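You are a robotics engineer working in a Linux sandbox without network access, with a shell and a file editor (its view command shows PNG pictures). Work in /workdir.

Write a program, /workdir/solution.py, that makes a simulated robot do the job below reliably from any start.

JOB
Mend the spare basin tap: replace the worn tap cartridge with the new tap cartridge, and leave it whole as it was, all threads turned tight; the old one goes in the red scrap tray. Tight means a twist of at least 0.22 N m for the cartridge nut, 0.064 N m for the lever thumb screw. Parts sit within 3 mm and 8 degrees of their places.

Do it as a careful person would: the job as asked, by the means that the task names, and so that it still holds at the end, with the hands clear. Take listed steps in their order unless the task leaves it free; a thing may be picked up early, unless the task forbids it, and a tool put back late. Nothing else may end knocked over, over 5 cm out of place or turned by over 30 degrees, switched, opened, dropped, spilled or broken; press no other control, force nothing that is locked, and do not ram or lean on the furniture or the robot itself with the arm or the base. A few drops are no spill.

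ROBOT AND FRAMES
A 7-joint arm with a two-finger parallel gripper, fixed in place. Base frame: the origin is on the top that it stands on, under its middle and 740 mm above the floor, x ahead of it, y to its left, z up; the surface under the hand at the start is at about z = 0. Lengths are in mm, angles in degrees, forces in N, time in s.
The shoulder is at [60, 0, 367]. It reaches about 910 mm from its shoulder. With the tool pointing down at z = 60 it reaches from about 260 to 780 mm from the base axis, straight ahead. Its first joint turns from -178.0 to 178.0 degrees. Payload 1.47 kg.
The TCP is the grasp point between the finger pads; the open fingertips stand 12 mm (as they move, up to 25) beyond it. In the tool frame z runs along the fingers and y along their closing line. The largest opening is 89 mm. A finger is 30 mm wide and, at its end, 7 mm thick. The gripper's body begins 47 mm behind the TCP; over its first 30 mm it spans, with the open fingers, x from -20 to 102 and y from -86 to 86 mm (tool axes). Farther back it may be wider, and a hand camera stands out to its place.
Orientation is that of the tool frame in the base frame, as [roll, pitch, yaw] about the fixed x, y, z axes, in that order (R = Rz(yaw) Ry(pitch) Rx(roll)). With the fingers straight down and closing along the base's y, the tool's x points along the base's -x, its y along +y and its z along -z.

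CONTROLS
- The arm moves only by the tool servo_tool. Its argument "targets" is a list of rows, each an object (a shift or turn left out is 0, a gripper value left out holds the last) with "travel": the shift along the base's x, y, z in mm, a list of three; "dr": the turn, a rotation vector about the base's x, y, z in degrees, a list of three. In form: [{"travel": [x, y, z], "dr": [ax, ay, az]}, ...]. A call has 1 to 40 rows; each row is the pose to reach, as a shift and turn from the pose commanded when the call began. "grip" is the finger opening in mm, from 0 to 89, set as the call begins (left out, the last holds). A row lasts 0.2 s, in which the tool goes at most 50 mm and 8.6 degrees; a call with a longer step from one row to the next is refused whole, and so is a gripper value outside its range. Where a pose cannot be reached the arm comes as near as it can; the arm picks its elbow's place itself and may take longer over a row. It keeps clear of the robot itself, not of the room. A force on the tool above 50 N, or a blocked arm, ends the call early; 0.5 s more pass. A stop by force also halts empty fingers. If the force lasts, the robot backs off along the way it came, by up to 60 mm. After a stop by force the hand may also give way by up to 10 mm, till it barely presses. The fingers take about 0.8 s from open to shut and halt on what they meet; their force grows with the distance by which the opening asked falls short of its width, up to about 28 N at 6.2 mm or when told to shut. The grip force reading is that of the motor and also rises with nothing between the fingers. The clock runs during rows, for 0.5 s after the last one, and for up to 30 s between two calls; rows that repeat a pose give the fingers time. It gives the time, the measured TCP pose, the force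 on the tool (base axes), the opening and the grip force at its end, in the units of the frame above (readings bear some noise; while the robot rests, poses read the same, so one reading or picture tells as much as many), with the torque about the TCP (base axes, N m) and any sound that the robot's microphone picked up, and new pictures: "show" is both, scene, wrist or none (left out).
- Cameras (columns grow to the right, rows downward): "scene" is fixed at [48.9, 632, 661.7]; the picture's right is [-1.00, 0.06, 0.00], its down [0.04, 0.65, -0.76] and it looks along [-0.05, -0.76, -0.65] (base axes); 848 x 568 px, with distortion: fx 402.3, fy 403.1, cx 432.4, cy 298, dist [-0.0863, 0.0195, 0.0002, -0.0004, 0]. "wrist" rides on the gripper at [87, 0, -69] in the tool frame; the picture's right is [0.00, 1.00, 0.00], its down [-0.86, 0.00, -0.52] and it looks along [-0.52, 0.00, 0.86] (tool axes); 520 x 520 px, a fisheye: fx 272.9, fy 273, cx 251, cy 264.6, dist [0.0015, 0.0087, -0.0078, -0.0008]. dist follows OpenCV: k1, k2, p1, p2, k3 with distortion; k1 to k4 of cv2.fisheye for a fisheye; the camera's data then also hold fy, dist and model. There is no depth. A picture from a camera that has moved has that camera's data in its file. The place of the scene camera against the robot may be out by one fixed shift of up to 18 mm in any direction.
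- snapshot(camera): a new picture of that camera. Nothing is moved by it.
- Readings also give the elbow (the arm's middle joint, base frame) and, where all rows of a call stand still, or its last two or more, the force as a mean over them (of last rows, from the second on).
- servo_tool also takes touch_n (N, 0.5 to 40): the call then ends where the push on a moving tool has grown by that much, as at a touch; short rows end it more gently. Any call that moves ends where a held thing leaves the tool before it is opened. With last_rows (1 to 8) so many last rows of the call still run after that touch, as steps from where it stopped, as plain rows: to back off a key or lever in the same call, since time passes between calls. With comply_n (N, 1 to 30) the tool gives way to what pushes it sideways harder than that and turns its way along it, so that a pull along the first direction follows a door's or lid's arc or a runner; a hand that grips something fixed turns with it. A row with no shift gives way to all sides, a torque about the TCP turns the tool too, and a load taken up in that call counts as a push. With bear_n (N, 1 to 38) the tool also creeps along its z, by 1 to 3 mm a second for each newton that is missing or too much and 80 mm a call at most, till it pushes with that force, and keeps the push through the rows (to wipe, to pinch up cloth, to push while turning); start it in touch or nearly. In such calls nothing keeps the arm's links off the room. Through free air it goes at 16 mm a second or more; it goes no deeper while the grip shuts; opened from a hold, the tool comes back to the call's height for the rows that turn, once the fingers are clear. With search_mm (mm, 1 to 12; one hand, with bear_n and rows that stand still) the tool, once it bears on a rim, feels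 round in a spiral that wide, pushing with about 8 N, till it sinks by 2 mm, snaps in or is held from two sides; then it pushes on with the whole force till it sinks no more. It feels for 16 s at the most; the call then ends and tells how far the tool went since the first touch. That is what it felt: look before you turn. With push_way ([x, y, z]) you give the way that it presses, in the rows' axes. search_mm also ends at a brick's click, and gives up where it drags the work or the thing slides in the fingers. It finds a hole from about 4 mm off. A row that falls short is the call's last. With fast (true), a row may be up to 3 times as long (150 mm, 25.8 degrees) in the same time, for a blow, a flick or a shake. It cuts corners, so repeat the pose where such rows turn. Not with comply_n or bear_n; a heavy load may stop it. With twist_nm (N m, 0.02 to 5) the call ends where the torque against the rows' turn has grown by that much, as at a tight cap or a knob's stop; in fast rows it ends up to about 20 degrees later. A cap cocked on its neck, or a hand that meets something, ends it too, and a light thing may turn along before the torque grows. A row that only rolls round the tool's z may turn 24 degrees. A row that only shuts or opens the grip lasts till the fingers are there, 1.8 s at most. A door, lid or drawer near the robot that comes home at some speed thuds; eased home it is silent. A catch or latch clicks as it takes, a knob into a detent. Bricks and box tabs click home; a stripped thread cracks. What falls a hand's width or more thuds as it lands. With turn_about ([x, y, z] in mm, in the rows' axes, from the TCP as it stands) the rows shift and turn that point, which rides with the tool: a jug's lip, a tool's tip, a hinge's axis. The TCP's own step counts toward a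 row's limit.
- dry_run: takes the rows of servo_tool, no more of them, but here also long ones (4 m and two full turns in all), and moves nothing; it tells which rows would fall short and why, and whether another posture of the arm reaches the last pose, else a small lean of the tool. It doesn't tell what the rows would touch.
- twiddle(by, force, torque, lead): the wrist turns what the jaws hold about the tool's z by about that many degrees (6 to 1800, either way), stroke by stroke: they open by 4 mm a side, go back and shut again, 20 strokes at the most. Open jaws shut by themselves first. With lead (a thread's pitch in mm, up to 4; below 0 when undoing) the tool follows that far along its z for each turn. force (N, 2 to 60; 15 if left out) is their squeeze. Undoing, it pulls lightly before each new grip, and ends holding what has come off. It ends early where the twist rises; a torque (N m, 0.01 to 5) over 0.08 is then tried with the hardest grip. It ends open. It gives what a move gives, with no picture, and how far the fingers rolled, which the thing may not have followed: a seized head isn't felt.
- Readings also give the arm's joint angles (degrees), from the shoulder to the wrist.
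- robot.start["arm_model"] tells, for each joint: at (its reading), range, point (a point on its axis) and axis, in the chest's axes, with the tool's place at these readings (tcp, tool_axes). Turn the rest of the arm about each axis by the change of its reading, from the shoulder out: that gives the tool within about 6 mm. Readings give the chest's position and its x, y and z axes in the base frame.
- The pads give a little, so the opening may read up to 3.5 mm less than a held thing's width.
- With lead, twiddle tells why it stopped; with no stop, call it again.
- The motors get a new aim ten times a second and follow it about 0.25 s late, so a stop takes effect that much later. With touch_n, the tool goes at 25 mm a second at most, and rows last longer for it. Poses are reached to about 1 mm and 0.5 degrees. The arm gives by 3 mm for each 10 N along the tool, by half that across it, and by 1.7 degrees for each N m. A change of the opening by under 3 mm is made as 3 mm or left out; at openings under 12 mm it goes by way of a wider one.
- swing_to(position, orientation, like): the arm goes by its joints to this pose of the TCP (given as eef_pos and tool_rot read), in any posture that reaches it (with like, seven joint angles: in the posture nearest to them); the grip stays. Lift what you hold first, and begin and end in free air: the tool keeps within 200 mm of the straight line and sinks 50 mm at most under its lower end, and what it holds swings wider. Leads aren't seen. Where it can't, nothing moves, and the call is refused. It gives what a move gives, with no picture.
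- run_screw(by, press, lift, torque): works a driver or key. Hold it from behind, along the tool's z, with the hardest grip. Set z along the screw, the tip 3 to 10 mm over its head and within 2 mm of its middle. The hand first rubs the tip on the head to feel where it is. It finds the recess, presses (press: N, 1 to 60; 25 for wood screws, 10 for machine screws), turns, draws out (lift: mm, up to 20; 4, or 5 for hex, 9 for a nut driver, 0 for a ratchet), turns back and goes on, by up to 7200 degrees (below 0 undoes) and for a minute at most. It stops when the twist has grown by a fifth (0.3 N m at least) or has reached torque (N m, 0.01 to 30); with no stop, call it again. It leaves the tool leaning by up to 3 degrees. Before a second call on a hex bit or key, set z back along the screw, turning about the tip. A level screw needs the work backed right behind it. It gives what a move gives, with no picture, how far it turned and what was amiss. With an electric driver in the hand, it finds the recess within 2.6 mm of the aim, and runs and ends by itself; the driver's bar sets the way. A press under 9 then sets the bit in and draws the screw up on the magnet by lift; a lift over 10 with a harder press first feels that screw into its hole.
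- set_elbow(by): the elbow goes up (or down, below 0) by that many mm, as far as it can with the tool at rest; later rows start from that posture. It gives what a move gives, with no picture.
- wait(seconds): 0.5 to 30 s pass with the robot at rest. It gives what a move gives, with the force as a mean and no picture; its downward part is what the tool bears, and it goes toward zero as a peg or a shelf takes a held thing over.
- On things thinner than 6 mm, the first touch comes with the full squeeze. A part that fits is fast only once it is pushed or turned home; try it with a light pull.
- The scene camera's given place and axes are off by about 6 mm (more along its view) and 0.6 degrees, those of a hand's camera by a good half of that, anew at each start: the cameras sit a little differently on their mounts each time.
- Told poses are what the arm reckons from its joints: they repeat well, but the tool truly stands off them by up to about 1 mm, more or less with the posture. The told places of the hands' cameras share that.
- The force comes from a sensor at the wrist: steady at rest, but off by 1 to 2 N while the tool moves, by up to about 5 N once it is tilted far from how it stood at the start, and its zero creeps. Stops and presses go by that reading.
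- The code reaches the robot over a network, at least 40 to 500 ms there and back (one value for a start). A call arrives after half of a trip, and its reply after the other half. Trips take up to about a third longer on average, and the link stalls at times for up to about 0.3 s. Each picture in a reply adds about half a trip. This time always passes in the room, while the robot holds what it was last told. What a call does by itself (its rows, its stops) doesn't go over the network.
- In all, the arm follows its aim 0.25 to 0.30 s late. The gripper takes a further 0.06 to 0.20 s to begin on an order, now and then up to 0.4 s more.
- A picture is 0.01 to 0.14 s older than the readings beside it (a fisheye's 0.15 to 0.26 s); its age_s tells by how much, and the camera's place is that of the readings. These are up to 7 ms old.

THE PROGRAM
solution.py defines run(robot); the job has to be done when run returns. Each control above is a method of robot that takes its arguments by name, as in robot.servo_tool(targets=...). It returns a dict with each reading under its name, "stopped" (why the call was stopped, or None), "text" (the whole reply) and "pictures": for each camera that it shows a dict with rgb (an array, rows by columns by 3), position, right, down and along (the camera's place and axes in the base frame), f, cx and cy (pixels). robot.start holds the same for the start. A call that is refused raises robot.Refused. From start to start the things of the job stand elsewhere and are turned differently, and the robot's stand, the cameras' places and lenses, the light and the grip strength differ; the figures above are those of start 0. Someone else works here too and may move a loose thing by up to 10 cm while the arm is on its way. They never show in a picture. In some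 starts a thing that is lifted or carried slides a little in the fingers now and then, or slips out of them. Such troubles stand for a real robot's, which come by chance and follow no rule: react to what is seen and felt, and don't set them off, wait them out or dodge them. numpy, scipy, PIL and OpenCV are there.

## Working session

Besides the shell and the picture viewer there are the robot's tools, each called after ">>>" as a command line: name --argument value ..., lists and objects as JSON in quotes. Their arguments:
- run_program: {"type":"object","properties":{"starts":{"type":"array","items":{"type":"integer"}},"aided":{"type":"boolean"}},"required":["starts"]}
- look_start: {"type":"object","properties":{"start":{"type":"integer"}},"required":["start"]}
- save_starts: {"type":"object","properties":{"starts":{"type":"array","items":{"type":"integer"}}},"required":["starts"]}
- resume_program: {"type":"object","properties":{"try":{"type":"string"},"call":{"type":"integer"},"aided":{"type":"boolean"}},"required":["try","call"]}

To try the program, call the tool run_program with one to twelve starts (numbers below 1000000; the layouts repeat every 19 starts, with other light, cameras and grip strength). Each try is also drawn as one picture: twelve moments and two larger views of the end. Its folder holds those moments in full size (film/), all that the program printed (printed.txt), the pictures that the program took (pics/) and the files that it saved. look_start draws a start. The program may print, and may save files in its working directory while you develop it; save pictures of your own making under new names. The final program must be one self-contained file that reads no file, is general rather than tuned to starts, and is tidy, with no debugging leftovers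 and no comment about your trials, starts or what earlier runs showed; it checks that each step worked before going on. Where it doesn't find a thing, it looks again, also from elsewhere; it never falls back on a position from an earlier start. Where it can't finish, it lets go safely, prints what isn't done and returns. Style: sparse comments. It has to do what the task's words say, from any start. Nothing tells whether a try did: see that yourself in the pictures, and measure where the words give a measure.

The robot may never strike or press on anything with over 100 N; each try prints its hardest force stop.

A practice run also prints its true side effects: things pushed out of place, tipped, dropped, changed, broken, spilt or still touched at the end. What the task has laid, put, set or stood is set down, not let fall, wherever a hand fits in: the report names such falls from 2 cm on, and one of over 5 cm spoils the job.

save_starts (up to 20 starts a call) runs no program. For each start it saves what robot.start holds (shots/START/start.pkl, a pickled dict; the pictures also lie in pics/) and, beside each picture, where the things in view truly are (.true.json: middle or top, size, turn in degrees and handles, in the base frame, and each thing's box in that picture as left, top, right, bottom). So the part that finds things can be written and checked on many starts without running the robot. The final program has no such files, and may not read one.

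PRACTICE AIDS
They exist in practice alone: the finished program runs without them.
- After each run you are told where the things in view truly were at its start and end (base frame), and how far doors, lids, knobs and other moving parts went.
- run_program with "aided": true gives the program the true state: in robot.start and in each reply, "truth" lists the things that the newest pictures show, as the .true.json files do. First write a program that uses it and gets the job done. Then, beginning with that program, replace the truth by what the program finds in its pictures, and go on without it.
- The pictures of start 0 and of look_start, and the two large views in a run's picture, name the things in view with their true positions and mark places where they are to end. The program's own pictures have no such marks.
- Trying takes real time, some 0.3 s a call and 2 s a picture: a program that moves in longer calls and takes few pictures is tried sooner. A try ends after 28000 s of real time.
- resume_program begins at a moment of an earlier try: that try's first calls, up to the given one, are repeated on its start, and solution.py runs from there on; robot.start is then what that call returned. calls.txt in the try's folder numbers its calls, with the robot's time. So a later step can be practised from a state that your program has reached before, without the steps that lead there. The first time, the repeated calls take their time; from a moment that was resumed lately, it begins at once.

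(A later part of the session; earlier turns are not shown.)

```bash
cd /workdir; cat dev/motion.py dev/cam.py dev/coarse.py dev/plate.py dev/shape.py
```

```text
"""Replaces the cartridge of the spare basin tap. Lengths are in mm, angles in degrees."""
from collections import namedtuple
from dataclasses import dataclass

import cv2
import numpy as np
from scipy.ndimage import gaussian_filter1d
from scipy.optimize import least_squares, minimize
from scipy.spatial.transform import Rotation as Rot

UP = np.array([0., 0., 1.])
DOWN = Rot.from_euler('xyz', [180, 0, 180], degrees=True)


class Trouble(Exception):
    pass


def wrap(a, period=360.):
    return (a + period / 2) % period - period / 2


def way(deg):
    return np.array([np.cos(np.radians(deg)), np.sin(np.radians(deg)), 0.])


def bearing(v):
    return float(np.degrees(np.arctan2(v[1], v[0])))


def unit(v):
    return v / (np.linalg.norm(v, axis=-1, keepdims=True) + 1e-9)


def apart(a, b):
    return np.linalg.norm((a - b)[..., :2], axis=-1)


def at(p, z):
    return np.array([p[0], p[1], z], float)


def turn(deg):
    return Rot.from_euler('z', deg, degrees=True)


def tilt(rot):
    return np.degrees(np.arccos(np.clip(rot.apply(UP)[2], -1, 1)))


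def first(pair):
    return pair[0]


def attitude(yaw, lean):
    """Yaw is the way that the hand's camera looks; a lean about the closing line raises the camera."""
    return turn(yaw) * Rot.from_euler('y', lean, degrees=True) * DOWN


def heading(yaw, place):
    """The same yaw, unwrapped so that the last joint stays in its range at that place."""
    middle = bearing(place) - 180
    return middle + wrap(yaw - middle)


def strain(yaw, place):
    return max(abs(wrap(yaw + 180 - bearing(place))) - 140, 0)


def within_reach(place, z):
    radius = np.hypot(*place[:2])
    return at(place * np.clip(radius, 310, 745 - 0.4 * (z - 220)) / radius, z)


class Hand:
    """Moves the tool to absolute poses, keeping track of the pose last commanded."""

    def __init__(self, robot):
        self.robot, self.last = robot, robot.start
        self.lean = self.rise = self.load = 0.
        self.sync()

    pos = property(lambda self: np.array(self.last['eef_pos'], float) - self.rise * UP)
    opening = property(lambda self: self.last['opening'])
    twist = property(lambda self: self.last['moment'][2])

    def sync(self):
        rot = Rot.from_euler('xyz', self.last['tool_rot'], degrees=True)
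        q = (rot * DOWN.inv()).as_quat()
        guess = bearing(self.pos) - 180 - self.last['joint angles'][6]
        self.p, self.yaw = self.pos, guess + wrap(2 * np.degrees(np.arctan2(q[2], q[3])) - guess)
        self.slant = turn(-self.yaw) * rot

    def do(self, name, **args):
        """Makes a call and tells whether it ran to its end."""
        self.last = getattr(self.robot, name)(**args)
        self.sync()
        stopped = self.last['stopped'] or ''
        if self.load and (self.opening < self.load - 4 or 'left the tool' in stopped):
            self.load = 0.
            raise Trouble('it slipped out of the fingers')
        return not stopped and 'out of reach' not in self.last['text']

    def path(self, p, yaw, lean, count):
        tip = (attitude(0, lean) * self.slant.inv()).as_rotvec()
        return [(self.p + f * (p - self.p), self.yaw + f * (yaw - self.yaw), Rot.from_rotvec(f * tip) * self.slant)
                for f in np.arange(1, count + 1) / count]

    def rows(self, poses):
        back = (turn(self.yaw) * self.slant).inv()
        return [{'travel': (p - self.p).tolist(), 'dr': (turn(yaw) * slant * back).as_rotvec(degrees=True).tolist()}
                for p, yaw, slant in poses]

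    def move(self, p=None, yaw=None, lean=None, step=40., spin=8., hold=1, **args):
        p = self.p if p is None else p
        yaw = self.yaw if yaw is None else yaw
        self.lean = self.lean if lean is None else lean
        angle = abs(yaw - self.yaw) + np.degrees((attitude(0, self.lean) * self.slant.inv()).magnitude())
        count = int(np.ceil(max(np.linalg.norm(p - self.p) / step, angle / spin, 1)))
        poses, chunk = self.path(p, yaw, self.lean, count), min(40 - hold, int(160 * count / max(angle, 1)))
        while poses:
            now, poses = poses[:chunk], poses[chunk:]
            if not self.do('servo_tool', targets=self.rows(now + now[-1:] * (0 if poses else hold)), **args):
                return False
            self.p, self.yaw, self.slant = now[-1]
        return True

    def reaches(self, p, yaw, lean):
        poses = self.path(at(p, self.p[2]), heading(yaw, p), lean, 8)
        try:
            reply = self.robot.dry_run(targets=self.rows(poses + [(p, *poses[-1][1:])]))
        except self.robot.Refused:
            return False
        return 'every row is in reach' in reply['text']

    def touch(self, z, force=2.5, step=3.):
        """Goes straight down toward z and tells whether it met something."""
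        return not self.move(at(self.p, z), step=step, touch_n=force, hold=0)

    def bear(self, force, turns=(0,) * 6):
        """Pushes along the fingers while giving way sideways."""
        self.do('servo_tool', targets=[{'dr': [0, 0, a]} for a in turns], bear_n=force, comply_n=1.5)

    def clasp(self, width):
        self.move(grip=0, hold=0)
        return abs(self.opening - width) < 4

    def release(self, width):
        self.load = 0.
        self.move(grip=width + 18, hold=0)


class View:
    """A picture with its camera; `mount` corrects the hand camera's told place (mm) and axes (rad)."""

    def __init__(self, pic, mount=np.zeros(6)):
        self.pic = pic
        self.rgb = np.asarray(pic['rgb'], np.float32)
        self.log = np.log(cv2.GaussianBlur(self.rgb, (0, 0), 0.6) + 6)
        self.fisheye = pic.get('model') == 'fisheye'
        self.remount(mount)

    def remount(self, mount):
        axes = np.array([self.pic[k] for k in ('right', 'down', 'along')], float).T
        self.origin = np.asarray(self.pic['position'], float) + axes @ mount[:3]
        self.axes = axes @ Rot.from_rotvec(mount[3:]).as_matrix()

    def project(self, points):
        x, y, z = np.moveaxis((points - self.origin) @ self.axes, -1, 0)
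        k = self.pic['dist']
        if self.fisheye:
            r = np.hypot(x, y) + 1e-9
            a = np.arctan2(r, z)
            s = a * np.polyval([k[3], k[2], k[1], k[0], 1], np.minimum(a, 1.3) ** 2) / r
        else:
            z = np.maximum(z, 1.)
            r2 = np.minimum((x * x + y * y) / (z * z), 2.)
            s = (1 + k[0] * r2 + k[1] * r2 * r2) / z
        return np.stack([self.pic['f'] * x * s + self.pic['cx'], self.pic['fy'] * y * s + self.pic['cy']], -1)

    def sees(self, px):
        """Inside the picture and clear of the hand."""
        x, y = px[..., 0], px[..., 1]
        rows, cols = self.rgb.shape[:2]
        ok = (x > 1) & (y > 1) & (x < cols - 2) & (y < rows - 2)
        if self.fisheye:
            x, y = (x - self.pic['cx']) / self.pic['f'], (y - self.pic['cy']) / self.pic['fy']
            ok &= (np.hypot(x, y) < 1.04) & (y < 0.55)
        return ok

    def sample(self, px, image=None):
        flat = px.reshape(-1, 2).astype(np.float32)
        image = self.log if image is None else image
        grid = np.resize(flat, (len(flat) // 1000 + 1, 1000, 2))
        out = cv2.remap(image, grid, None, cv2.INTER_LINEAR, borderMode=cv2.BORDER_REPLICATE)
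        return out.reshape(-1, *image.shape[2:])[:len(flat)].reshape(px.shape[:-1] + image.shape[2:])

    def plan(self, centre, yaw, half, res, image=None):
        """The picture laid flat on the level of `centre`: points, values and validity."""
        a, b = np.meshgrid(np.arange(-half[0], half[0] + 1e-6, res), np.arange(-half[1], half[1] + 1e-6, res))
        points = centre + a[..., None] * way(yaw) + b[..., None] * way(yaw + 90)
        px = self.project(points)
        return points, self.sample(px, image), self.sees(px)


BOARD_Z, PLATE_Z, TRAY_Z, TRAY_RIM = 12., 22., 16., 34.
BOARD_HALF, PLATE_HALF, TRAY_HALF = (420., 155.), (85., 65.), (55., 45.)
AXIS_BEHIND_MIDDLE = 25.
FINGERTIP = 25.2
CARRY = 220.


def brightness(log):
    return log.mean(-1)


def warmth(log):
    return log[..., 0] - log[..., 2]


def side_steps(field, ok, half, gap, cap):
    """For every pixel as a rectangle's middle: the mean outward rise of `field` over each of its sides."""
    sides = []
    for axis, reach, length in ((1, half[0], half[1]), (0, half[1], half[0])):
        both = np.roll(ok, gap, axis) & np.roll(ok, -gap, axis)
        rise = np.clip((np.roll(field, -gap, axis) - np.roll(field, gap, axis)) / cap, -1, 1) * both
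        size = 2 * int(length) + 1
        rise = cv2.blur(rise.astype(np.float32), (1, size) if axis else (size, 1), borderType=cv2.BORDER_CONSTANT)
        for sign in (1, -1):
            shift = np.float32([[1, 0, -sign * reach * axis], [0, 1, -sign * reach * (1 - axis)]])
            sides.append(sign * cv2.warpAffine(rise, shift, rise.shape[::-1]))
    return np.array(sides)


def find_board(view):
    """The brown board with the grey plate near its middle: (score, board's middle, its long way)."""
    res, span, middle = 6., 1020., np.array([250., 0., BOARD_Z + 4])
    _, log, ok = view.plan(middle, 0, (span, span), res)
    stack = np.dstack([brightness(log), warmth(log), ok]).astype(np.float32)
    c = span / res
    best = (-9., None, None)
    for yaw in np.arange(0, 180, 2.):
        flat = cv2.warpAffine(stack, cv2.getRotationMatrix2D((c, c), yaw, 1), stack.shape[:2])
        seen = flat[..., 2] > 0.99
        rim = side_steps(flat[..., 0], seen, np.divide(BOARD_HALF, res), 2, 0.4)
        plate = side_steps(flat[..., 1], seen, np.divide(PLATE_HALF, res), 2, 0.2).mean(0)
        score = 0.1 * (rim[0] + rim[1]) + 0.15 * (rim[2] + rim[3]) + 0.5 * cv2.dilate(plate, np.ones((5, 5)))
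        row, col = np.unravel_index(score.argmax(), score.shape)
        if score[row, col] > best[0]:
            best = (score[row, col], middle + res * ((col - c) * way(yaw) + (row - c) * way(yaw + 90)), yaw)
    return best


def find_plate(view, board, front):
    """The plate's rough middle and front anywhere on the board."""
    res, best = 3., (-9., None, None)
    for yaw in front + np.arange(-40, 41, 4):
        points, log, ok = view.plan(at(board, PLATE_Z), yaw - 90, (330, 270), res)
        score = side_steps(warmth(log), ok, np.divide(PLATE_HALF, res), 2, 0.2).mean(0)
        if score.max() > best[0]:
            best = (score.max(), at(points.reshape(-1, 3)[score.argmax()], 0), yaw)
    return best[1:]


def plate_edges(view, middle, front, reach):
    """Edge points of the plate near a guess: their places on the plate, pixels and normals in the picture."""
    along, across = np.linspace(-78, 78, 27), np.linspace(-58, 58, 21)
    local = np.array([(sign * PLATE_HALF[1], a, sign, 0) for sign in (1, -1) for a in along] +
                     [(a, sign * PLATE_HALF[0], 0, sign) for sign in (1, -1) for a in across])
    axes = np.array([way(front), way(front + 90)])
    points, normals = at(middle, 0) + local[:, :2] @ axes, local[:, 2:] @ axes
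    points[:, 2] = np.where(((view.origin - points) * normals).sum(1) > 0, BOARD_Z, PLATE_Z)
    steps = np.arange(-reach - 3, reach + 3.01, 0.25)
    px = view.project(points[:, None] + steps[:, None] * normals[:, None])
    profile = np.mean([warmth(view.sample(px + d)) for d in ((0, 0), (1, 0), (-1, 0), (0, 1), (0, -1))], 0)
    rise = gaussian_filter1d(profile, 5, axis=1, order=1, mode='nearest')[:, 12:-12]
    k = rise.argmax(1) + 12
    rows = np.arange(len(k))
    good = (rise.max(1) > 0.008) & view.sees(px).all(1) & (k > 12) & (k < len(steps) - 13)
    tangent = view.project(points + np.cross(UP, normals)) - view.project(points)
    normal = tangent[:, ::-1] * (1, -1) / np.linalg.norm(tangent, axis=1)[:, None]
    return np.c_[local[:, :2], points[:, 2]][good], px[rows, k][good], normal[good]


def fit_plate(views, middle, front, mount=None):
    """The plate's middle and front, the share of its outline seen, and the mount (fitted unless given)."""
    scale = np.array([2., 2., 2., .004, .004, .004])
    x = np.r_[middle[:2], front, np.zeros(6) if mount is None else []]

    def misfit(x):
        out = [x[3:]]
        for view, (local, px, normal) in zip(views, edges):
            view.remount(x[3:] * scale if mount is None else mount)
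            out.append(((view.project(at(x, 0) + turn(x[2]).apply(local)) - px) * normal).sum(1))
        return np.concatenate(out)

    for reach in (14, 8, 4):
        edges = [plate_edges(view, x, x[2], reach) for view in views]
        if sum(len(e[0]) for e in edges) < 20:
            return middle, front, 0., mount
        x = least_squares(misfit, x, loss='cauchy', f_scale=reach / 6).x
    share = (np.abs(misfit(x)[len(x) - 3:]) < 1.5).sum() / (96 * len(views))
    return at(x, 0), x[2], share, x[3:] * scale if mount is None else mount


Pose = namedtuple('Pose', 'place rot')


def circle(radius, z, y=0.):
    """Points of a level circle, each with its tangent."""
    a = np.linspace(0, 2 * np.pi, max(int(radius * 1.8), 8), endpoint=False)
    return np.c_[radius * np.cos(a), y + radius * np.sin(a), z + 0 * a, -np.sin(a), np.cos(a), 0 * a]


def segment(a, b):
    n = max(int(np.linalg.norm(b - a) / 3), 2)
    return np.c_[a + np.outer((np.arange(n) + 0.5) / n, b - a), np.tile(unit(b - a), (n, 1))]


class Shape:
    """A turned body, given by the (radius, height) corners of its outside and how deep it is hollow from below."""

    def __init__(self, section, hollow=0, blade=None, dots=()):
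        corners = np.array(section + [(section[-1][0], hollow), (section[0][0], hollow)])
        mask = cv2.fillPoly(np.zeros((300, 120), np.uint8), [np.int32(corners * 4 + (0, 4))], 1)
        self.mask = cv2.erode(mask, np.ones((3, 3)))
        self.walls = [(r, low, high) for (r, low), (s, high) in zip(section, section[1:]) if r == s and high > low]
        lines = [circle(r, z) for r, z in section if r] + [circle(*dot) for dot in dots]
        self.blade = blade and np.array(blade, float)
        if blade:
            root, tip = (self.blade[i] + [(0, 8, 0), (0, -8, 0)] for i in (0, 1))
            lines += [segment(root[0], tip[0]), segment(root[1], tip[1]), segment(*tip)]
        self.lines = np.vstack(lines)
        self.middle = UP * section[-1][1] / 2
        self.balls = [(UP * (low + high) / 2, np.hypot(r, (high - low) / 2)) for r, low, high in self.walls]
        self.balls += [(p, 11) for p in np.linspace(*self.blade, 5)] if blade else []

    def points(self, pose):
        return pose.place + pose.rot.apply(self.lines[:, :3])

    def centre(self, pose):
        return pose.place + pose.rot.apply(self.middle)

    def edges(self, eye):
        """The edges and outlines that show from a point in the body's own axes: points and tangents."""
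        lines = [self.lines]
        for radius, low, high in self.walls:
            half = np.degrees(np.arccos(min(radius / (np.hypot(*eye[:2]) + 1e-6), 1)))
            if half > 30:
                sides = radius * way(bearing(eye) + half), radius * way(bearing(eye) - half)
                lines += [segment(at(side, low), at(side, high)) for side in sides]
        lines = np.vstack(lines)
        rays = lines[:, None, :3] + np.arange(1, 46, 1.2)[:, None] * unit(eye - lines[:, :3])[:, None]
        rows = np.clip(rays[..., 2] * 4 + 4.5, 0, 299).astype(int)
        cols = np.clip(np.hypot(rays[..., 0], rays[..., 1]) * 4 + 0.5, 0, 119).astype(int)
        shown = lines[~self.mask[rows, cols].any(1)]
        return shown[:, :3], shown[:, 3:]

    def resting(self, rot, point, edge=np.min):
        """The pose with this turn in which the body's middle is over a point and its lowest edge level with it."""
        return Pose(at(point - rot.apply(self.middle), point[2] - edge(rot.apply(self.lines[:, :3])[:, 2])), rot)


def agreement(views, shape, pose, shifts=np.zeros((1, 3)), gap=1.):
    """How much of the body's edges the pictures bear out, for each shift of the pose."""
    total, matrix = 0., pose.rot.as_matrix()
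    for view in views:
        points, tangents = shape.edges((view.origin - pose.place) @ matrix)
        points = pose.place + points @ matrix.T
        px = view.project(points)
        along = view.project(points + tangents @ matrix.T) - px
        weight = np.linalg.norm(along, axis=1)
        along = gap * unit(along)
        across = along[:, ::-1] * (1, -1)
        slope = view.project(points + np.eye(3)[:, None]) - px
        px = px + np.tensordot(shifts, slope, 1)
        step, grain = (np.linalg.norm(view.sample(px + d) - view.sample(px - d), axis=-1) for d in (across, along))
        step = np.maximum(step - grain, 0)
        total = total + ((step / (step + 0.2) - 0.25) * view.sees(px)) @ weight / (weight.max() + 1e-9)
    return total / len(views)


def grid(reach, step, heights=(0,)):
    a = np.arange(-reach, reach + 1e-6, step)
    return np.array([(x, y, z) for x in a for y in a for z in heights], float)


def slide(views, shape, pose, shifts, gap):
    scores = agreement(views, shape, pose, shifts, gap)
    return scores.max(), Pose(pose.place + shifts[scores.argmax()], pose.rot)


def refine(views, shape, pose, free=True):
    """Climbs to the best pose nearby; unless free, the body only slides and turns on its level."""
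    axes = np.eye(3) if free else UP[None][:shape.blade is not None]
    for step, angle, gap in ((1., 6., 1.5), (0.7, 3., 1.2), (0.35, 1.2, 1.), (0.2, 0.5, 1.)):
        shifts = grid(2 * step, step, (-step, 0, step) if free else (0,))
        best = slide(views, shape, pose, shifts, gap)
        for axis in np.tile(axes, (2, 1)):
            pose = best[1]
            for sign in (1, -1):
                rot = Rot.from_rotvec(sign * angle * axis, degrees=True) * pose.rot
                turned = Pose(shape.centre(pose) - rot.apply(shape.middle), rot)
                best = max(best, slide(views, shape, turned, shifts, gap), key=first)
        pose = best[1]
    return best


def quality(views, shape, pose):
    """About 0.4 where the pictures clearly show the body in that pose, and 0.1 or less where they show none."""
    counts = [len(shape.edges(pose.rot.inv().apply(view.origin - pose.place))[0]) for view in views]
    return agreement(views, shape, pose)[0] / np.mean(counts)
```

```bash
cd /workdir; cat dev/find.py dev/parts.py dev/bench.py
```

```text
def blueness(log, mat):
    return np.clip((min(warmth(mat) - 0.52, -0.15) - warmth(log)) / 0.3 + 0.5, 0, 1)


def redness(log, mat):
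    return np.clip(((log - mat) @ np.float32([1, -1, 0]) - 0.3) / 0.3, 0, 1)


def blobs(mask, points, res):
    """Points of each patch of a mask, the largest first, with its area."""
    mask = cv2.morphologyEx(mask.astype(np.uint8), cv2.MORPH_OPEN, np.ones((2, 2), np.uint8))
    count, label, stats, _ = cv2.connectedComponentsWithStats(mask)
    order = sorted(range(1, count), key=lambda i: -stats[i, 4])
    return [(points[label == i], stats[i, 4] * res * res) for i in order[:6]]


def cover(view, solid, px):
    """How far a convex solid covers each of the pixels (0 to 1)."""
    hull = cv2.convexHull(view.project(solid).astype(np.float32))[:, 0].astype(float)
    side = np.roll(hull, -1, 0) - hull
    normal = side[:, ::-1] * (1, -1) / (np.linalg.norm(side, axis=1)[:, None] + 1e-9)
    return np.clip(0.5 - (px @ normal.T - (hull * normal).sum(1)).max(1) / 2.5, 0, 1)


def box(x, y, z):
    return np.array([(a, b, c) for a in x for b in y for c in z], float)


def drum(radius, low, high):
    return np.vstack([circle(radius, low), circle(radius, high)])[:, :3]


BARREL, RIB, STEM = drum(12.5, 0, 38), box((11, 15.7), (-3, 3), (12, 31)), box((-5, 5), (-5, 5), (38, 65))


def fit_cartridge(views, mats, place):
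    """Place and rib direction of the standing blue cartridge, and how well its shape agrees (0 to 1)."""
    data = []
    for view, mat in zip(views, mats):
        x, y, w, h = cv2.boundingRect(view.project(drum(26, 0, 45) + place).astype(np.float32))
        px = np.mgrid[x:x + w, y:y + h].reshape(2, -1).T.astype(float)
        px = px[view.sees(px)]
        data.append((view, px, blueness(view.sample(px), mat)))

    def misfit(x):
        out = []
        for view, px, blue in data:
            barrel, rib, stem = (cover(view, turn(x[2]).apply(s) + at(x, place[2]), px) for s in (BARREL, RIB, STEM))
            out.append(np.maximum(barrel, rib) * (1 - stem) - blue)
        return np.concatenate(out)

    def cost(x):
        return (misfit(x) ** 2).sum()

    def refine(x):
        return minimize(cost, x, method='Nelder-Mead', options=dict(
            xatol=0.1, fatol=0.1, initial_simplex=x + np.vstack([np.zeros(3), np.diag([2., 2., 10.])]))).x

    x = refine(np.r_[place[:2], 0.])
    x = refine(min((np.r_[x[:2], a] for a in range(0, 360, 10)), key=cost))
    x = min((refine(x + (0, 0, a)) for a in (0, 90, 180, 270)), key=cost)
    return at(x, place[2]), x[2], 1 - cost(x) / (sum((blue ** 2).sum() for _, _, blue in data) + 1)


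@dataclass(eq=False)
class Part:
    name: str
    shape: Shape
    lies: tuple  # roll and pitch of each way it may come to rest
    width: float  # between the pads
    seat: float  # height of its foot when fitted
    hold: float  # TCP over its foot
    top: float  # over its foot, where the fingertips press on it
    free: float  # over its seat: clear of the tap,
    entered: float  # on its way in,
    rests: float  # and all the way in, but not yet fastened
    pitch: float = 0.
    tight: float = 0.  # N m


ROUND = ((0, 0), (0, 90), (0, 180))
CARTRIDGE = Shape([(0, 0), (12.5, 0), (12.5, 38), (5.8, 38), (5.8, 65), (0, 65)])
SCREW = Part('thumb screw', Shape([(0, 0), (1.8, 0), (1.8, 6), (10.8, 6), (10.8, 19.5), (0, 20)]), ROUND + ((0, 30),),
             width=22, seat=162, hold=33, top=20, free=10, entered=4, rests=4, pitch=1., tight=0.09)
LEVER = Part('lever', Shape([(8, 0), (21, 0), (21, 21), (3.5, 21)], hollow=13,
                            blade=[(22, 0, 16.5), (83, 0, 28)], dots=[(2.6, 21, 15), (2.6, 21, -15)]),
             ((0, 0), (180, -5), (90, 9), (-90, 9), (0, 88)),
             width=42, seat=147, hold=27, top=20.9, free=17, entered=8, rests=3)
DOME = Part('dome', Shape([(22.3, 0), (24, 0), (24, 34), (21, 39), (9, 39)], hollow=35), ROUND,
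            width=48, seat=107, hold=33, top=39.3, free=34, entered=13, rests=3.5)
NUT = Part('cartridge nut', Shape([(17.7, 0), (20.5, 0), (20.5, 25), (9, 25)], hollow=23), ROUND,
           width=41, seat=112, hold=29, top=25, free=31, entered=12, rests=5.5, pitch=1.5, tight=0.27)
WORN, NEW = (Part(age + ' cartridge', CARTRIDGE, ROUND[:2], width=10, seat=95, hold=69, top=38, free=28, entered=16,
                  rests=2) for age in ('worn', 'new'))


def attitudes(part, leaning):
    """The ways in which a part may lie on a level floor, or lean on something."""
    lies = part.lies
    if leaning and part is LEVER:
        lies = [(roll, pitch) for roll in range(0, 360, 30) for pitch in (-20, 0, 20)]
    elif leaning:
        lies = [(0, pitch) for pitch in range(20, 180, 25)]
    for roll, pitch in lies:
        plain = part is not LEVER and pitch % 180 == 0
        for yaw in range(0, 1 if plain else 360, 10 if part is LEVER else 15):
            yield Rot.from_euler('xyz', (roll, pitch, yaw), degrees=True)


def fit_pose(views, part, point, reach, edge=np.min, leaning=False):
    """Score and pose of a part within reach of a point that is level with its lowest (or highest) edge."""
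    shifts = grid(reach, 2., (-1.,))
    found = sorted((slide(views, part.shape, part.shape.resting(rot, point, edge), shifts, 2.)
                    for rot in attitudes(part, leaning)), key=first)
    return max((refine(views, part.shape, pose) for _, pose in found[-5:]), key=first)


def difference(old, new):
    """How much two pictures of one place differ, apart from light and small shifts."""
    old, new = (log - cv2.GaussianBlur(log, (0, 0), 18) for log in (old, new))
    near = np.ones((3, 3))
    return np.clip(np.maximum(new - cv2.dilate(old, near), cv2.erode(old, near) - new).max(-1) - 0.08, 0, 0.6)


def hidden(view, points, balls):
    """Which of the points lie in line with one of the balls (x, y, z, radius)."""
    rays, middles = unit(points - view.origin), balls[:, :3] - view.origin
    return ((middles ** 2).sum(1) - (rays @ middles.T) ** 2 < (balls[:, 3] + 4) ** 2).any(-1)


class Slab(namedtuple('Slab', 'middle yaw half')):
    """A level rectangle; yaw is its long way."""

    def holds(self, points, margin=0.):
        local = (points - self.middle) @ turn(self.yaw).as_matrix()
        return (np.abs(local[..., :2]) < np.subtract(self.half, margin)).all(-1)

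    def rim(self, z, radius):
        a, b = np.subtract(self.half, radius)
        local = [(x, y, 0) for x in np.linspace(-a, a, 12) for y in (-b, b)]
        local += [(x, y, 0) for x in (-a, a) for y in np.linspace(-b, b, 10)[1:-1]]
        return [(*p, radius) for p in at(self.middle, z - radius) + turn(self.yaw).apply(local)]


def hand_boxes(opening):
    """Fingertips, fingers, body, camera and wrist as boxes in the tool's axes."""
    w = opening / 2
    return np.array([[(-15, w, 0), (15, w + 8, FINGERTIP)], [(-15, -w - 8, 0), (15, -w, FINGERTIP)],
                     [(-15, w, -47), (15, w + 20, 0)], [(-15, -w - 20, -47), (15, -w, 0)],
                     [(-27, -w - 43, -85), (27, w + 43, -47)], [(20, -20, -130), (102, 20, -50)],
                     [(-58, -20, -130), (0, 20, -85)], [(-45, -55, -330), (45, 55, -85)]])


def corners(boxes):
    return np.vstack([box(*b.T) for b in boxes])


class Bench:
    """Where things are. A part in `loose` is off the tap; its pose is None while it is held or astray."""

    def __init__(self):
        self.board = self.plate = self.tray = self.axis = None
        self.loose, self.blocked, self.awkward = {NEW: None}, [], []

    front = property(lambda self: self.plate.yaw + 90)
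    facing = property(lambda self: self.plate.yaw + 270)

    def floor(self, points):
        z = np.zeros(points.shape[:-1])
        for slab, level in ((self.board, BOARD_Z), (self.plate, PLATE_Z), (self.tray, TRAY_Z)):
            z = np.where(slab.holds(points), level, z) if slab else z
        return z

    def seated(self, part):
        return Pose(at(self.axis, part.seat), turn(self.front))

    def things(self, but=None):
        """The tap and the parts as balls (x, y, z, radius)."""
        balls = [(*at(self.axis, z), 27) for z in range(35, 100, 12)]
        balls += [(*at(self.axis + r * way(self.front), 74), 16) for r in range(30, 101, 10)]
        for part in (SCREW, LEVER, DOME, NUT, WORN, NEW):
            pose = self.loose.get(part, self.seated(part))
            if pose and part is not but:
                balls += [(*(pose.place + pose.rot.apply(p)), radius) for p, radius in part.shape.balls]
        return np.array(balls)

    def room(self, places, rot, boxes, but):
        """The least gap to other things, and to the leaflet behind the board, with the TCP at each of the places."""
        rims = self.plate.rim(PLATE_Z, 6) + (self.tray.rim(TRAY_RIM, 6) if self.tray else [])
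        balls = np.vstack([self.things(but)] + rims + self.blocked)
        local = (balls[:, :3] - places[:, None]) @ rot.as_matrix()
        gaps = [(np.linalg.norm(local - np.clip(local, *b), axis=-1) - balls[:, 3]).min(1) for b in boxes]
        points = places[:, None] + rot.apply(corners(boxes))
        back = (points - self.board.middle) @ way(self.board.yaw + 90) + BOARD_HALF[1] + 20 + 0.3 * points[..., 2]
        return np.min(gaps + [back.min(1)], 0)

    def comfort(self, part, place, yaw):
        """Above zero where the hand can take a standing part in the usual grip."""
        room = self.room(place + part.hold * UP[None], attitude(yaw, 0), hand_boxes(part.width + 18), part)[0]
        return min(room, 8) + 1 - 0.3 * strain(yaw, place)

    def in_tray(self, part, pose):
        points = part.shape.points(pose)
        return self.tray.holds(points).all() and points[:, 2].min() < TRAY_Z + 8

    def free_places(self, part, grip, lean, opening):
        """Hand places and yaws that set a held part down on the board, the best first."""
        spots = self.board.middle + turn(self.board.yaw).apply(box(range(-380, 381, 10), range(-70, 101, 10), [0]))
        spots = spots[(apart(spots, self.axis) > 135) & (np.abs(apart(spots, 0 * UP) - 540) < 200)]
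        own = part.shape.points(grip)
        boxes = np.concatenate([hand_boxes(opening), [(own.min(0), own.max(0))]])
        options, cost = [], 0.3 * apart(spots, self.axis) + 0.5 * np.maximum(apart(spots, 0 * UP) - 700, 0)
        cost += sum(25 * (apart(spots, spot) < 50) for spot in self.awkward)
        for swing in range(-180, 180, 30):
            yaw, rot = self.facing + swing, attitude(self.facing + swing, lean)
            places = spots - rot.apply(part.shape.centre(grip))
            places[:, 2] = BOARD_Z - rot.apply(np.vstack([own, corners(boxes[:-1])]))[:, 2].min()
            room = self.room(places, rot, boxes, part)
            flat = (self.floor(places[:, None] + rot.apply(corners(boxes[-1:]))) == BOARD_Z).all(1)
            value = 8 * np.minimum(room, 15) + 2 * np.minimum(room, 25) - cost - 1e4 * ((room < 4) | ~flat)
            best = value.argmax()
            nose, awkward = bearing((rot * grip.rot).apply((1, 0, 0))), 4 * strain(yaw, places[best])
            if part is LEVER and tilt(rot * grip.rot) > 90:  # it is turned over best with its blade toward the robot
                awkward += abs(wrap(nose + 180 - bearing(spots[best])))
            else:
                awkward += abs(wrap(nose - self.front) if part is LEVER else swing) * (0.1 if lean else 1)
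            options.append((value[best] - awkward, places[best], yaw))
        return [(place, yaw) for value, place, yaw in sorted(options, key=first, reverse=True) if value > -5e3]

    def sides(self, part, pose):
        """Where the fingers can close on a part as it lies: yaw, width, points to cover, and the tilts to turn it to."""
        shape, axis = part.shape, pose.rot.apply(UP)
        radius, low, high = max(shape.walls)
        wall = pose.place + np.outer(np.arange(low + 0.5, high), axis)
        stages = () if part is WORN else (0, 57) if part is LEVER else [pitch for _, pitch in part.lies]
        if part is LEVER:
            return [(bearing(pose.rot.apply((0, 1, 0))) + a, 2 * radius, wall, stages) for a in (90, 270)]
        if not 10 < tilt(pose.rot) < 170:
            return [(self.facing + a, 2 * radius, wall, stages) for a in range(0, 360, 30)]
        length, ends = np.ptp(shape.points(pose) @ way(bearing(axis))), shape.centre(pose) + box([0], [0], range(-4, 5))
        return ([(bearing(axis) + a, 2 * radius, wall, stages) for a in (0, 180)] +
                [(bearing(axis) + a, length, ends, ()) for a in (90, 270)])

    def grips(self, part, pose):
        """Ways to take a part and turn it toward upright, the best first: place, yaw, lean, the lean after, width."""
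        shape, axis, lying, options = part.shape, pose.rot.apply(UP), tilt(pose.rot), []
        points, nose = shape.points(pose), pose.rot.apply((1, 0, 0)) if part is LEVER else axis
        for yaw, width, wall, stages in self.sides(part, pose):
            boxes, signed = hand_boxes(width + 18), bearing((axis[2], axis @ way(yaw)))
            turns = {(round(wrap(s * stage - signed)), stage) for stage in stages for s in (1, -1) if stage < lying - 10}
            offsets = turn(yaw).apply(box(range(-30, 31, 2), [0], range(-10, 60, 1)))
            for lean in range(-40, 66, 5):
                rot, places = attitude(yaw, lean), wall.mean(0) + offsets
                ends = places[:, None] + rot.apply(corners(boxes))
                local = (wall - places[:, None]) @ rot.as_matrix()
                depth = np.minimum(15 - np.abs(local[..., 0]), FINGERTIP - 1 - local[..., 2])
                value = 4 * np.minimum(np.clip(depth / 5, 0, 1).sum(1), 12) - 0.3 * np.abs(local[..., 0].mean(1))
                ok = (value > 12) & ((ends[..., 2] - self.floor(ends)).min(1) > 1) & (local[..., 2].min(1) > -5)
                if not ok.any():
                    continue
                places, value = places[ok], value[ok] + 0.2 * offsets[ok, 2]
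                room = self.room(places, rot, boxes, part)
                value += 6 * np.minimum(room, 5) - 1e4 * (room < -2) - 0.2 * abs(lean) - 3 * strain(yaw, pose.place)
                value += 10 * (nose @ way(yaw) < 0) - 0.01 * abs(wrap(yaw - self.facing))
                for by, stage in turns | {(0, lying)}:
                    if not -55 <= lean + by <= 80:
                        continue
                    up = (attitude(yaw, lean + by) * rot.inv()).inv().apply(UP)
                    lowest = (points @ up).min()
                    fall = np.maximum(lowest + 1 - places @ up - (rot.apply(corners(boxes)) @ up).min(), 0)
                    sinks = shape.centre(pose) @ up - lowest - shape.middle[2]
                    allowed = (fall <= (25 if stage == 57 else 0)) & ((by == 0) | (sinks < 20))
                    worth = value + (60 + 0.3 * (lying - stage)) * (by != 0) - 0.2 * abs(lean + by) - fall - 1e4 * ~allowed
                    options.append((worth.max(), places[worth.argmax()], yaw, lean, lean + by, width))
        return [option[1:] for option in sorted(options, key=first, reverse=True) if option[0] > -5e3]
```

```bash
cd /workdir; sed -n 1,330p dev/job.py
```

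```text
Held = namedtuple('Held', 'part grip lean usual')  # grip: its pose in the tool's axes; lean: to set it down with
PECKS = [(0, 0), (1.5, 0), (-1.5, 0), (0.8, 1.4), (-0.8, -1.4), (0.8, -1.4), (-0.8, 1.4), (3, 0), (-3, 0),
         (2.3, 1.4), (-2.3, -1.4), (2.3, -1.4), (-2.3, 1.4), (4.5, 0), (-4.5, 0)]
WIGGLE = (1.5, 3, 1.5, 0, -1.5, -3, -1.5, 0, 2.5, 5, 2.5, 0, -2.5, -5, -2.5, 0, 0)


class Job:
    def __init__(self, robot):
        self.robot, self.hand, self.bench = robot, Hand(robot), Bench()
        self.mount, self.offset = np.zeros(6), np.zeros(3)
        self.overviews, self.errors = [], {}
        self.held = self.things_at_first = None

    # Looking

    def look(self):
        return View(self.robot.snapshot(camera='wrist')['pictures']['wrist'], self.mount)

    def travel(self, place, yaw=None, z=CARRY, lean=0., **args):
        hand = self.hand
        if hand.p[2] < z - 1:
            hand.move(at(hand.p, z), hold=0)
        yaw = heading(self.bench.facing if yaw is None else yaw, place)
        if not hand.move(at(place, z), yaw, lean, step=48, **args):
            raise Trouble('the arm did not get there')

    def look_from(self, place, yaw, z=CARRY, **args):
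        place = within_reach(place, z)
        if self.hand.p[2] < CARRY - 1:
            self.hand.move(at(self.hand.p, CARRY), hold=0)
        yaw = bearing(place) - 180 + np.clip(wrap(yaw + 180 - bearing(place)), -160, 160)
        self.hand.move(place, yaw, 0., step=48, **args)
        return self.look()

    def mat(self, view):
        _, log, ok = view.plan(self.bench.board.middle, self.bench.board.yaw, (400, 140), 8)
        return np.median(log[ok], 0)

    def locate_board(self):
        score, middle, yaw = max((find_board(View(p)) for p in self.robot.start['pictures'].values()), key=first)
        for sector in (0, 45, 90, 0, -45, -90):
            if score > 0.45:
                front = yaw + 90 if way(yaw + 90) @ middle > 0 else yaw - 90
                view = self.look_from(middle, front + 270, 380)
                score, middle, yaw = find_board(view)
                if score > 0.45:
                    self.bench.board = Slab(at(middle, BOARD_Z), front - 90 + wrap(yaw + 90 - front, 180), BOARD_HALF)
                    return view
            score, middle, yaw = find_board(self.look_from(520 * way(sector), sector - 180, 420))
        raise Trouble('the board with the tap is not in sight')

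    def locate_tap(self):
        """Looks at the tap from all sides, which also gives the camera's true mount."""
        bench = self.bench
        views, self.overviews = [self.locate_board()], []
        middle, front = find_plate(views[0], bench.board.middle, bench.board.yaw + 90)
        for side, z in ((0, 240), (270, 240), (180, 330), (90, 240), (180, CARRY)):
            station = middle - AXIS_BEHIND_MIDDLE * way(front), front + side, z
            views.append(self.look_from(*station, grip=89))
            self.overviews.append((station, views[-1]))
        middle, front, share, mount = fit_plate(views, middle, front)
        if share < 0.3:
            raise Trouble("the tap's plate is not clearly seen")

        def likeness(front):
            axis = middle - AXIS_BEHIND_MIDDLE * way(front)
            return sum(slide(views, part.shape, Pose(at(axis, part.seat), turn(front)), grid(4, 1), 1.5)[0]
                       for part in (SCREW, LEVER))

        self.mount, front = mount, max((front, front + 180), key=likeness)
        bench.plate, bench.axis = Slab(middle, front - 90, PLATE_HALF), middle - AXIS_BEHIND_MIDDLE * way(front)
        for view in views:
            self.note_loose_things(view)
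        self.things_at_first = bench.things()

    def note_loose_things(self, view):
        """Takes the places of the blue cartridge and the red tray from a picture; tells whether it shows the tray."""
        bench, mat = self.bench, self.mat(view)
        points, log, ok = view.plan(at(bench.board.middle, 30), bench.board.yaw, (470, 200), 2)
        tap = cover(view, drum(27, 20, 182) + bench.axis, view.project(points).reshape(-1, 2)).reshape(ok.shape)
        ok &= (apart(points, bench.axis) > 50) & (tap < 0.5)
        for patch, area in blobs((blueness(log, mat) > 0.5) & ok, points, 2)[:1]:
            if area > 250 and NEW in bench.loose and not (self.hand.load and self.held.part is NEW):
                bench.loose[NEW] = Pose(at(patch.mean(0), bench.floor(patch.mean(0))), turn(0))
        for patch, area in blobs((redness(log, mat) > 0.5) & ok, points, 2)[:1]:
            (x, y), size, angle = cv2.minAreaRect(patch[:, :2].astype(np.float32))
            if area > 6000 and min(size) > 80 and 100 < max(size) < 135:
                bench.tray = Slab(np.array([x, y, 0.]), angle if size[0] > size[1] else angle + 90, TRAY_HALF)
                return True
        return False

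    def over_tap(self, yaw=None, **args):
        """Goes over the tap and sees where it stands now."""
        bench = self.bench
        for attempt in range(6):
            self.travel(bench.axis, yaw, z=CARRY + 10 * attempt, **args)
            view = self.look()
            middle, front, share, _ = fit_plate([view], bench.plate.middle, bench.front, self.mount)
            if share < 0.4:
                middle, front = find_plate(view, bench.board.middle, bench.front)
                middle, front, share, _ = fit_plate([view], middle, front, self.mount)
            if share >= 0.4:
                before, bench.plate = bench.axis, Slab(middle, front - 90, PLATE_HALF)
                bench.axis = middle - AXIS_BEHIND_MIDDLE * way(front) + self.offset
                if apart(bench.axis, before) < 4:
                    self.note_loose_things(view)
                    return view
        raise Trouble('the tap is not clearly seen')

    def over_tray(self):
        """Goes over the tray and waits till it is seen at rest."""
        bench = self.bench
        for attempt in range(10):
            before = bench.tray
            view = before and self.look_from(before.middle, bench.facing + 90 * (attempt // 2), self.carry_height())
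            if not (view and self.note_loose_things(view)):
                side = (1, -1, 0)[attempt % 3] * 200 * way(bench.board.yaw)
                self.note_loose_things(self.look_from(bench.board.middle + side, bench.facing, 340))
            elif apart(bench.tray.middle, before.middle) < 4:
                return
        raise Trouble('the red tray is not in sight')

    def sight(self, part, pose, slack):
        """The pose of a part seen standing near the given one, from where the hand is, or None."""
        views = [self.look()]
        seen = refine(views, part.shape, slide(views, part.shape, pose, grid(10, 1), 1.5)[1], free=False)[1]
        return seen if quality(views, part.shape, seen) > 0.08 and apart(seen.place, pose.place) < slack else None

    def mistaken(self, views, part, pose):
        """Tells whether the colour speaks against a part, or another one is seen to stand in that place."""
        inside = pose.place + pose.rot.apply(drum(8, 10, 20))
        blue = np.mean([blueness(view.sample(view.project(inside)), self.mat(view)) for view in views])
        near = [(other.shape, where) for other, where in self.bench.loose.items()
                if where and other is not part and apart(other.shape.centre(where), part.shape.centre(pose)) < 15]
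        return (blue > 0.4) != (part is NEW) or any(
            quality(views, shape, slide(views, shape, where, grid(4, 1), 1.5)[1]) > 0.15 for shape, where in near)

    def inspect(self, part, point, edge=np.min):
        """Looks from three sides at a part that lies about a point: how well it is seen, and its pose."""
        bench, shape, z = self.bench, part.shape, max(CARRY, point[2] + 70)
        views = [self.look_from(point, bearing(point) - 180 + side, z) for side in (-120, 0, 120)]
        score, pose = fit_pose(views, part, point, 26, edge)
        if quality(views, shape, pose) < 0.2:
            foot = at(point, bench.floor(point + grid(30, 30)).min()) if edge is np.min else point
            pose = max((score, pose), fit_pose(views, part, foot, 26, edge, leaning=True), key=first)[1]
        seen = 0. if self.mistaken(views, part, pose) else quality(views, shape, pose)
        points = shape.points(pose)
        floor = bench.floor(points)
        gap, slack = (points[:, 2] - floor).min(), 7 if np.ptp(floor) else 14
        pose = Pose(pose.place - UP * gap * (gap < 6), pose.rot)
        for rest in (pitch for _, pitch in part.lies if part is not LEVER and abs(pitch - tilt(pose.rot)) < slack):
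            rot = Rot.from_euler('yz', (rest, bearing(pose.rot.apply(UP))), degrees=True)
            pose = shape.resting(rot, at(shape.centre(pose), shape.points(pose)[:, 2].min()))
        return seen, pose

    def survey(self, part):
        """Looks over the board again: the pictures, points on it, and how much at each speaks for the part."""
        bench, views, signs = self.bench, [], 0.
        level = at(bench.board.middle, BOARD_Z) + part.shape.middle
        for station, before in self.overviews[:4]:
            view = self.look_from(*station, grip=89)
            self.note_loose_things(view)
            (points, new, ok), (_, old, _) = (v.plan(level, bench.board.yaw, (540, 280), 2) for v in (view, before))
            sign = difference(old, new) * np.where(hidden(view, points, self.things_at_first), 0.2, 1)
            sign = blueness(new, self.mat(view)) / 2 if part is NEW else sign
            signs = signs + cv2.GaussianBlur(sign * ok * ~hidden(view, points, bench.things(part)), (0, 0), 5)
            views.append(view)
        return views, points, signs * np.where(bench.board.holds(points, -20), 1, 0.4) * (apart(points, 0 * UP) < 850)

    def search(self, part):
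        bench, shape = self.bench, part.shape
        views, points, signs = self.survey(part)
        guesses, left = [], signs.copy()
        while len(guesses) < 8 and left.max() > max(0.03, 0.1 * signs.max()):
            spot = points.reshape(-1, 3)[left.argmax()]
            left[apart(points, spot) < 30] = 0
            guesses.append(fit_pose(views, part, at(spot, bench.floor(spot)), 20))
        best = (0.12, None)
        for point in (shape.centre(pose) for _, pose in sorted(guesses, key=first, reverse=True)[:4]):
            seen, pose = self.inspect(part, at(point, bench.floor(point)))
            if signs[apart(points, shape.centre(pose)) < 15].max(initial=0) > 0.03:
                best = max(best, (seen, pose), key=first)
            if best[0] > 0.2:
                break
        if not best[1]:
            bench.loose[part] = None
            raise Trouble('it is not in sight')
        return best[1]

    # Feeling

    def feel_top(self, part, start=12.):
        """Lowers the fingertips onto a part on the tap and tells how far it lies over its seat."""
        hand, z = self.hand, part.seat + part.top + FINGERTIP
        hand.move(at(self.bench.axis, max(z + start, hand.p[2])), hold=0)
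        hand.move(at(self.bench.axis, z + start), grip=15 if part.width < 30 else 20, hold=3)
        return hand.pos[2] - z if hand.touch(z - 3, 2.5, 2) else -np.inf

    def centre_on_tap(self):
        """Finds the tap's height and axis by feel, at the thumb screw."""
        hand, bench = self.hand, self.bench
        self.over_tap(grip=15)
        over = self.feel_top(SCREW)
        if abs(over) > 3:
            raise Trouble('the thumb screw is not where it was seen')
        hand.rise += over
        hand.sync()
        hand.move(hand.p + 10 * UP, grip=40, hold=3)
        axis = bench.axis.copy()
        for yaw in (bench.facing - 90, bench.facing):
            for _ in range(3):
                hand.move(at(axis, SCREW.seat + SCREW.hold), heading(yaw, axis), step=8, spin=20, fast=True)
                if not hand.clasp(SCREW.width):
                    hand.release(SCREW.width)
                    raise Trouble('the thumb screw is not between the fingers')
                shift = (hand.pos - axis) @ way(yaw + 90)
                axis += shift * way(yaw + 90)
                hand.release(SCREW.width)
                if abs(shift) < 0.8:
                    break
        self.offset, bench.axis = self.offset + axis - bench.axis, axis

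    # Taking and putting down

    def carry_height(self):
        return CARRY + 60 if self.hand.load and not self.held.usual else CARRY

    def take_up(self, part, pose=None, lean=None):
        """Notes that the fingers hold a part; a lean is given for a grip that is not the usual one."""
        hand = self.hand
        pose = pose or Pose(hand.p - part.hold * UP, turn(hand.yaw + 180))
        back = attitude(hand.yaw, hand.lean).inv()
        self.held = Held(part, Pose(back.apply(pose.place - hand.p), back * pose.rot), lean or 0., lean is None)
        self.bench.loose[part], hand.load = None, hand.opening

    def lower_and_clasp(self, z, width):
        hand = self.hand
        hand.move(at(hand.p, min(z + 45, hand.p[2])), hold=0)
        if hand.touch(z, 4, 5):
            hand.move(hand.p + UP)
        if hand.p[2] > z + 5 or not hand.clasp(width):
            hand.release(width)
            raise Trouble('it is not between the fingers')

    def lift(self):
        hand = self.hand
        if not hand.move(hand.p + 20 * UP, step=3, touch_n=14, hold=0):
            hand.release(hand.load)
            raise Trouble('it is stuck')
        hand.move(at(hand.p, max(hand.p[2], CARRY)), step=8 if hand.p[2] > 130 else 25, hold=0)

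    def put_down(self, floor):
        """Lowers the held part till it touches, lets go and backs away from it."""
        hand, part, grip = self.hand, self.held.part, self.held.grip
        rot, width = attitude(hand.yaw, hand.lean), hand.load
        z = floor - rot.apply(np.vstack([part.shape.points(grip), corners(hand_boxes(width))]))[:, 2].min()
        hand.move(at(hand.p, z + 60), hold=0)
        if hand.touch(z + 16, 3, 5):
            self.bench.blocked.append((*at(hand.p, floor + 10), 35))
            raise Trouble('something is in the way')
        if not hand.touch(z - 10, 2, 2.5):
            raise Trouble('there is nothing to set it on')
        pose = part.shape.resting(rot * grip.rot, at(hand.pos + rot.apply(part.shape.centre(grip)), floor))
        hand.release(width)
        self.bench.loose[part] = pose
        hand.move(hand.p + 55 * UP, step=20)
        return pose

    def park(self):
        hand, (part, grip, lean, usual), z = self.hand, self.held, self.carry_height()
        if hand.p[2] < z - 1:
            hand.move(at(hand.p, z), step=15, hold=0)
        options = self.bench.free_places(part, grip, lean, hand.load + 18)
        place, yaw = next((option for option in options if usual or hand.reaches(*option, lean)), (None, None))
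        if place is None:
            raise Trouble('there is no free place for it on the board')
        self.travel(place, yaw, z, lean)
        pose = self.put_down(BOARD_Z)
        seen = usual and part.width > 10 and self.sight(part, pose, 4.5)
        if seen:
            self.bench.loose[part] = seen
            self.errors.setdefault(part, turn(-hand.yaw).apply(seen.place - pose.place))

    def true_place(self, seen, yaw):
        """Takes off the error that showed on parts that the hand had just put down."""
        return seen - turn(yaw).apply(np.median(list(self.errors.values()) or [np.zeros(3)], 0))

    def take(self, part, slack):
        """Takes a standing part in the usual grip, if it is seen within `slack` of its last place."""
        hand, bench, pose = self.hand, self.bench, self.bench.loose[part]
        own = bearing(pose.rot.apply((-1, 0, 0)))
        yaw = max(own + np.arange(0, 1 if part is LEVER else 360, 15),
                  key=lambda yaw: bench.comfort(part, pose.place, yaw) - 0.03 * abs(wrap(yaw - own)))
        if bench.comfort(part, pose.place, yaw) < 0:
            return False
        self.travel(pose.place, yaw, grip=part.width + 18, hold=0)
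        for _ in range(4):
            hand.move(pose.place + (part.hold + 55) * UP)
            before, pose = pose, self.sight(part, pose, slack)
            if not pose:
                return False
            if apart(pose.place, before.place) < 2:
                break
        bench.loose[part] = pose
        askew = wrap(bearing(pose.rot.apply((-1, 0, 0))) - own)
        hand.move(at(self.true_place(pose.place, yaw), hand.p[2]), hand.yaw + askew, hold=0)
        self.lower_and_clasp(pose.place[2] + part.hold, part.width)
        self.take_up(part)
        self.lift()
        return True

    def take_cartridge(self):
        """Takes the new cartridge by the flats of its stem, centring it from two sides."""
        hand, bench = self.hand, self.bench

        def comfort(*yaws):
            return min(bench.comfort(NEW, place, yaw) for yaw in yaws) - 0.01 * abs(wrap(yaws[-1] - bench.facing))

        def view_from(yaw, z):
            hand.move(place + z * UP, heading(yaw, place))
            return self.look()

        self.note_loose_things(self.look_from(bench.loose[NEW].place, bench.facing))
        place = bench.loose[NEW].place
        yaw = max(range(0, 360, 15), key=lambda yaw: comfort(yaw - 60, yaw + 60, yaw))
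        self.travel(place, yaw - 60, grip=NEW.width + 18, hold=0)
        views = [view_from(yaw + side, 128) for side in (-60, 0, 60)]
        place, rib, match = fit_cartridge(views, [self.mat(view) for view in views], place)
```

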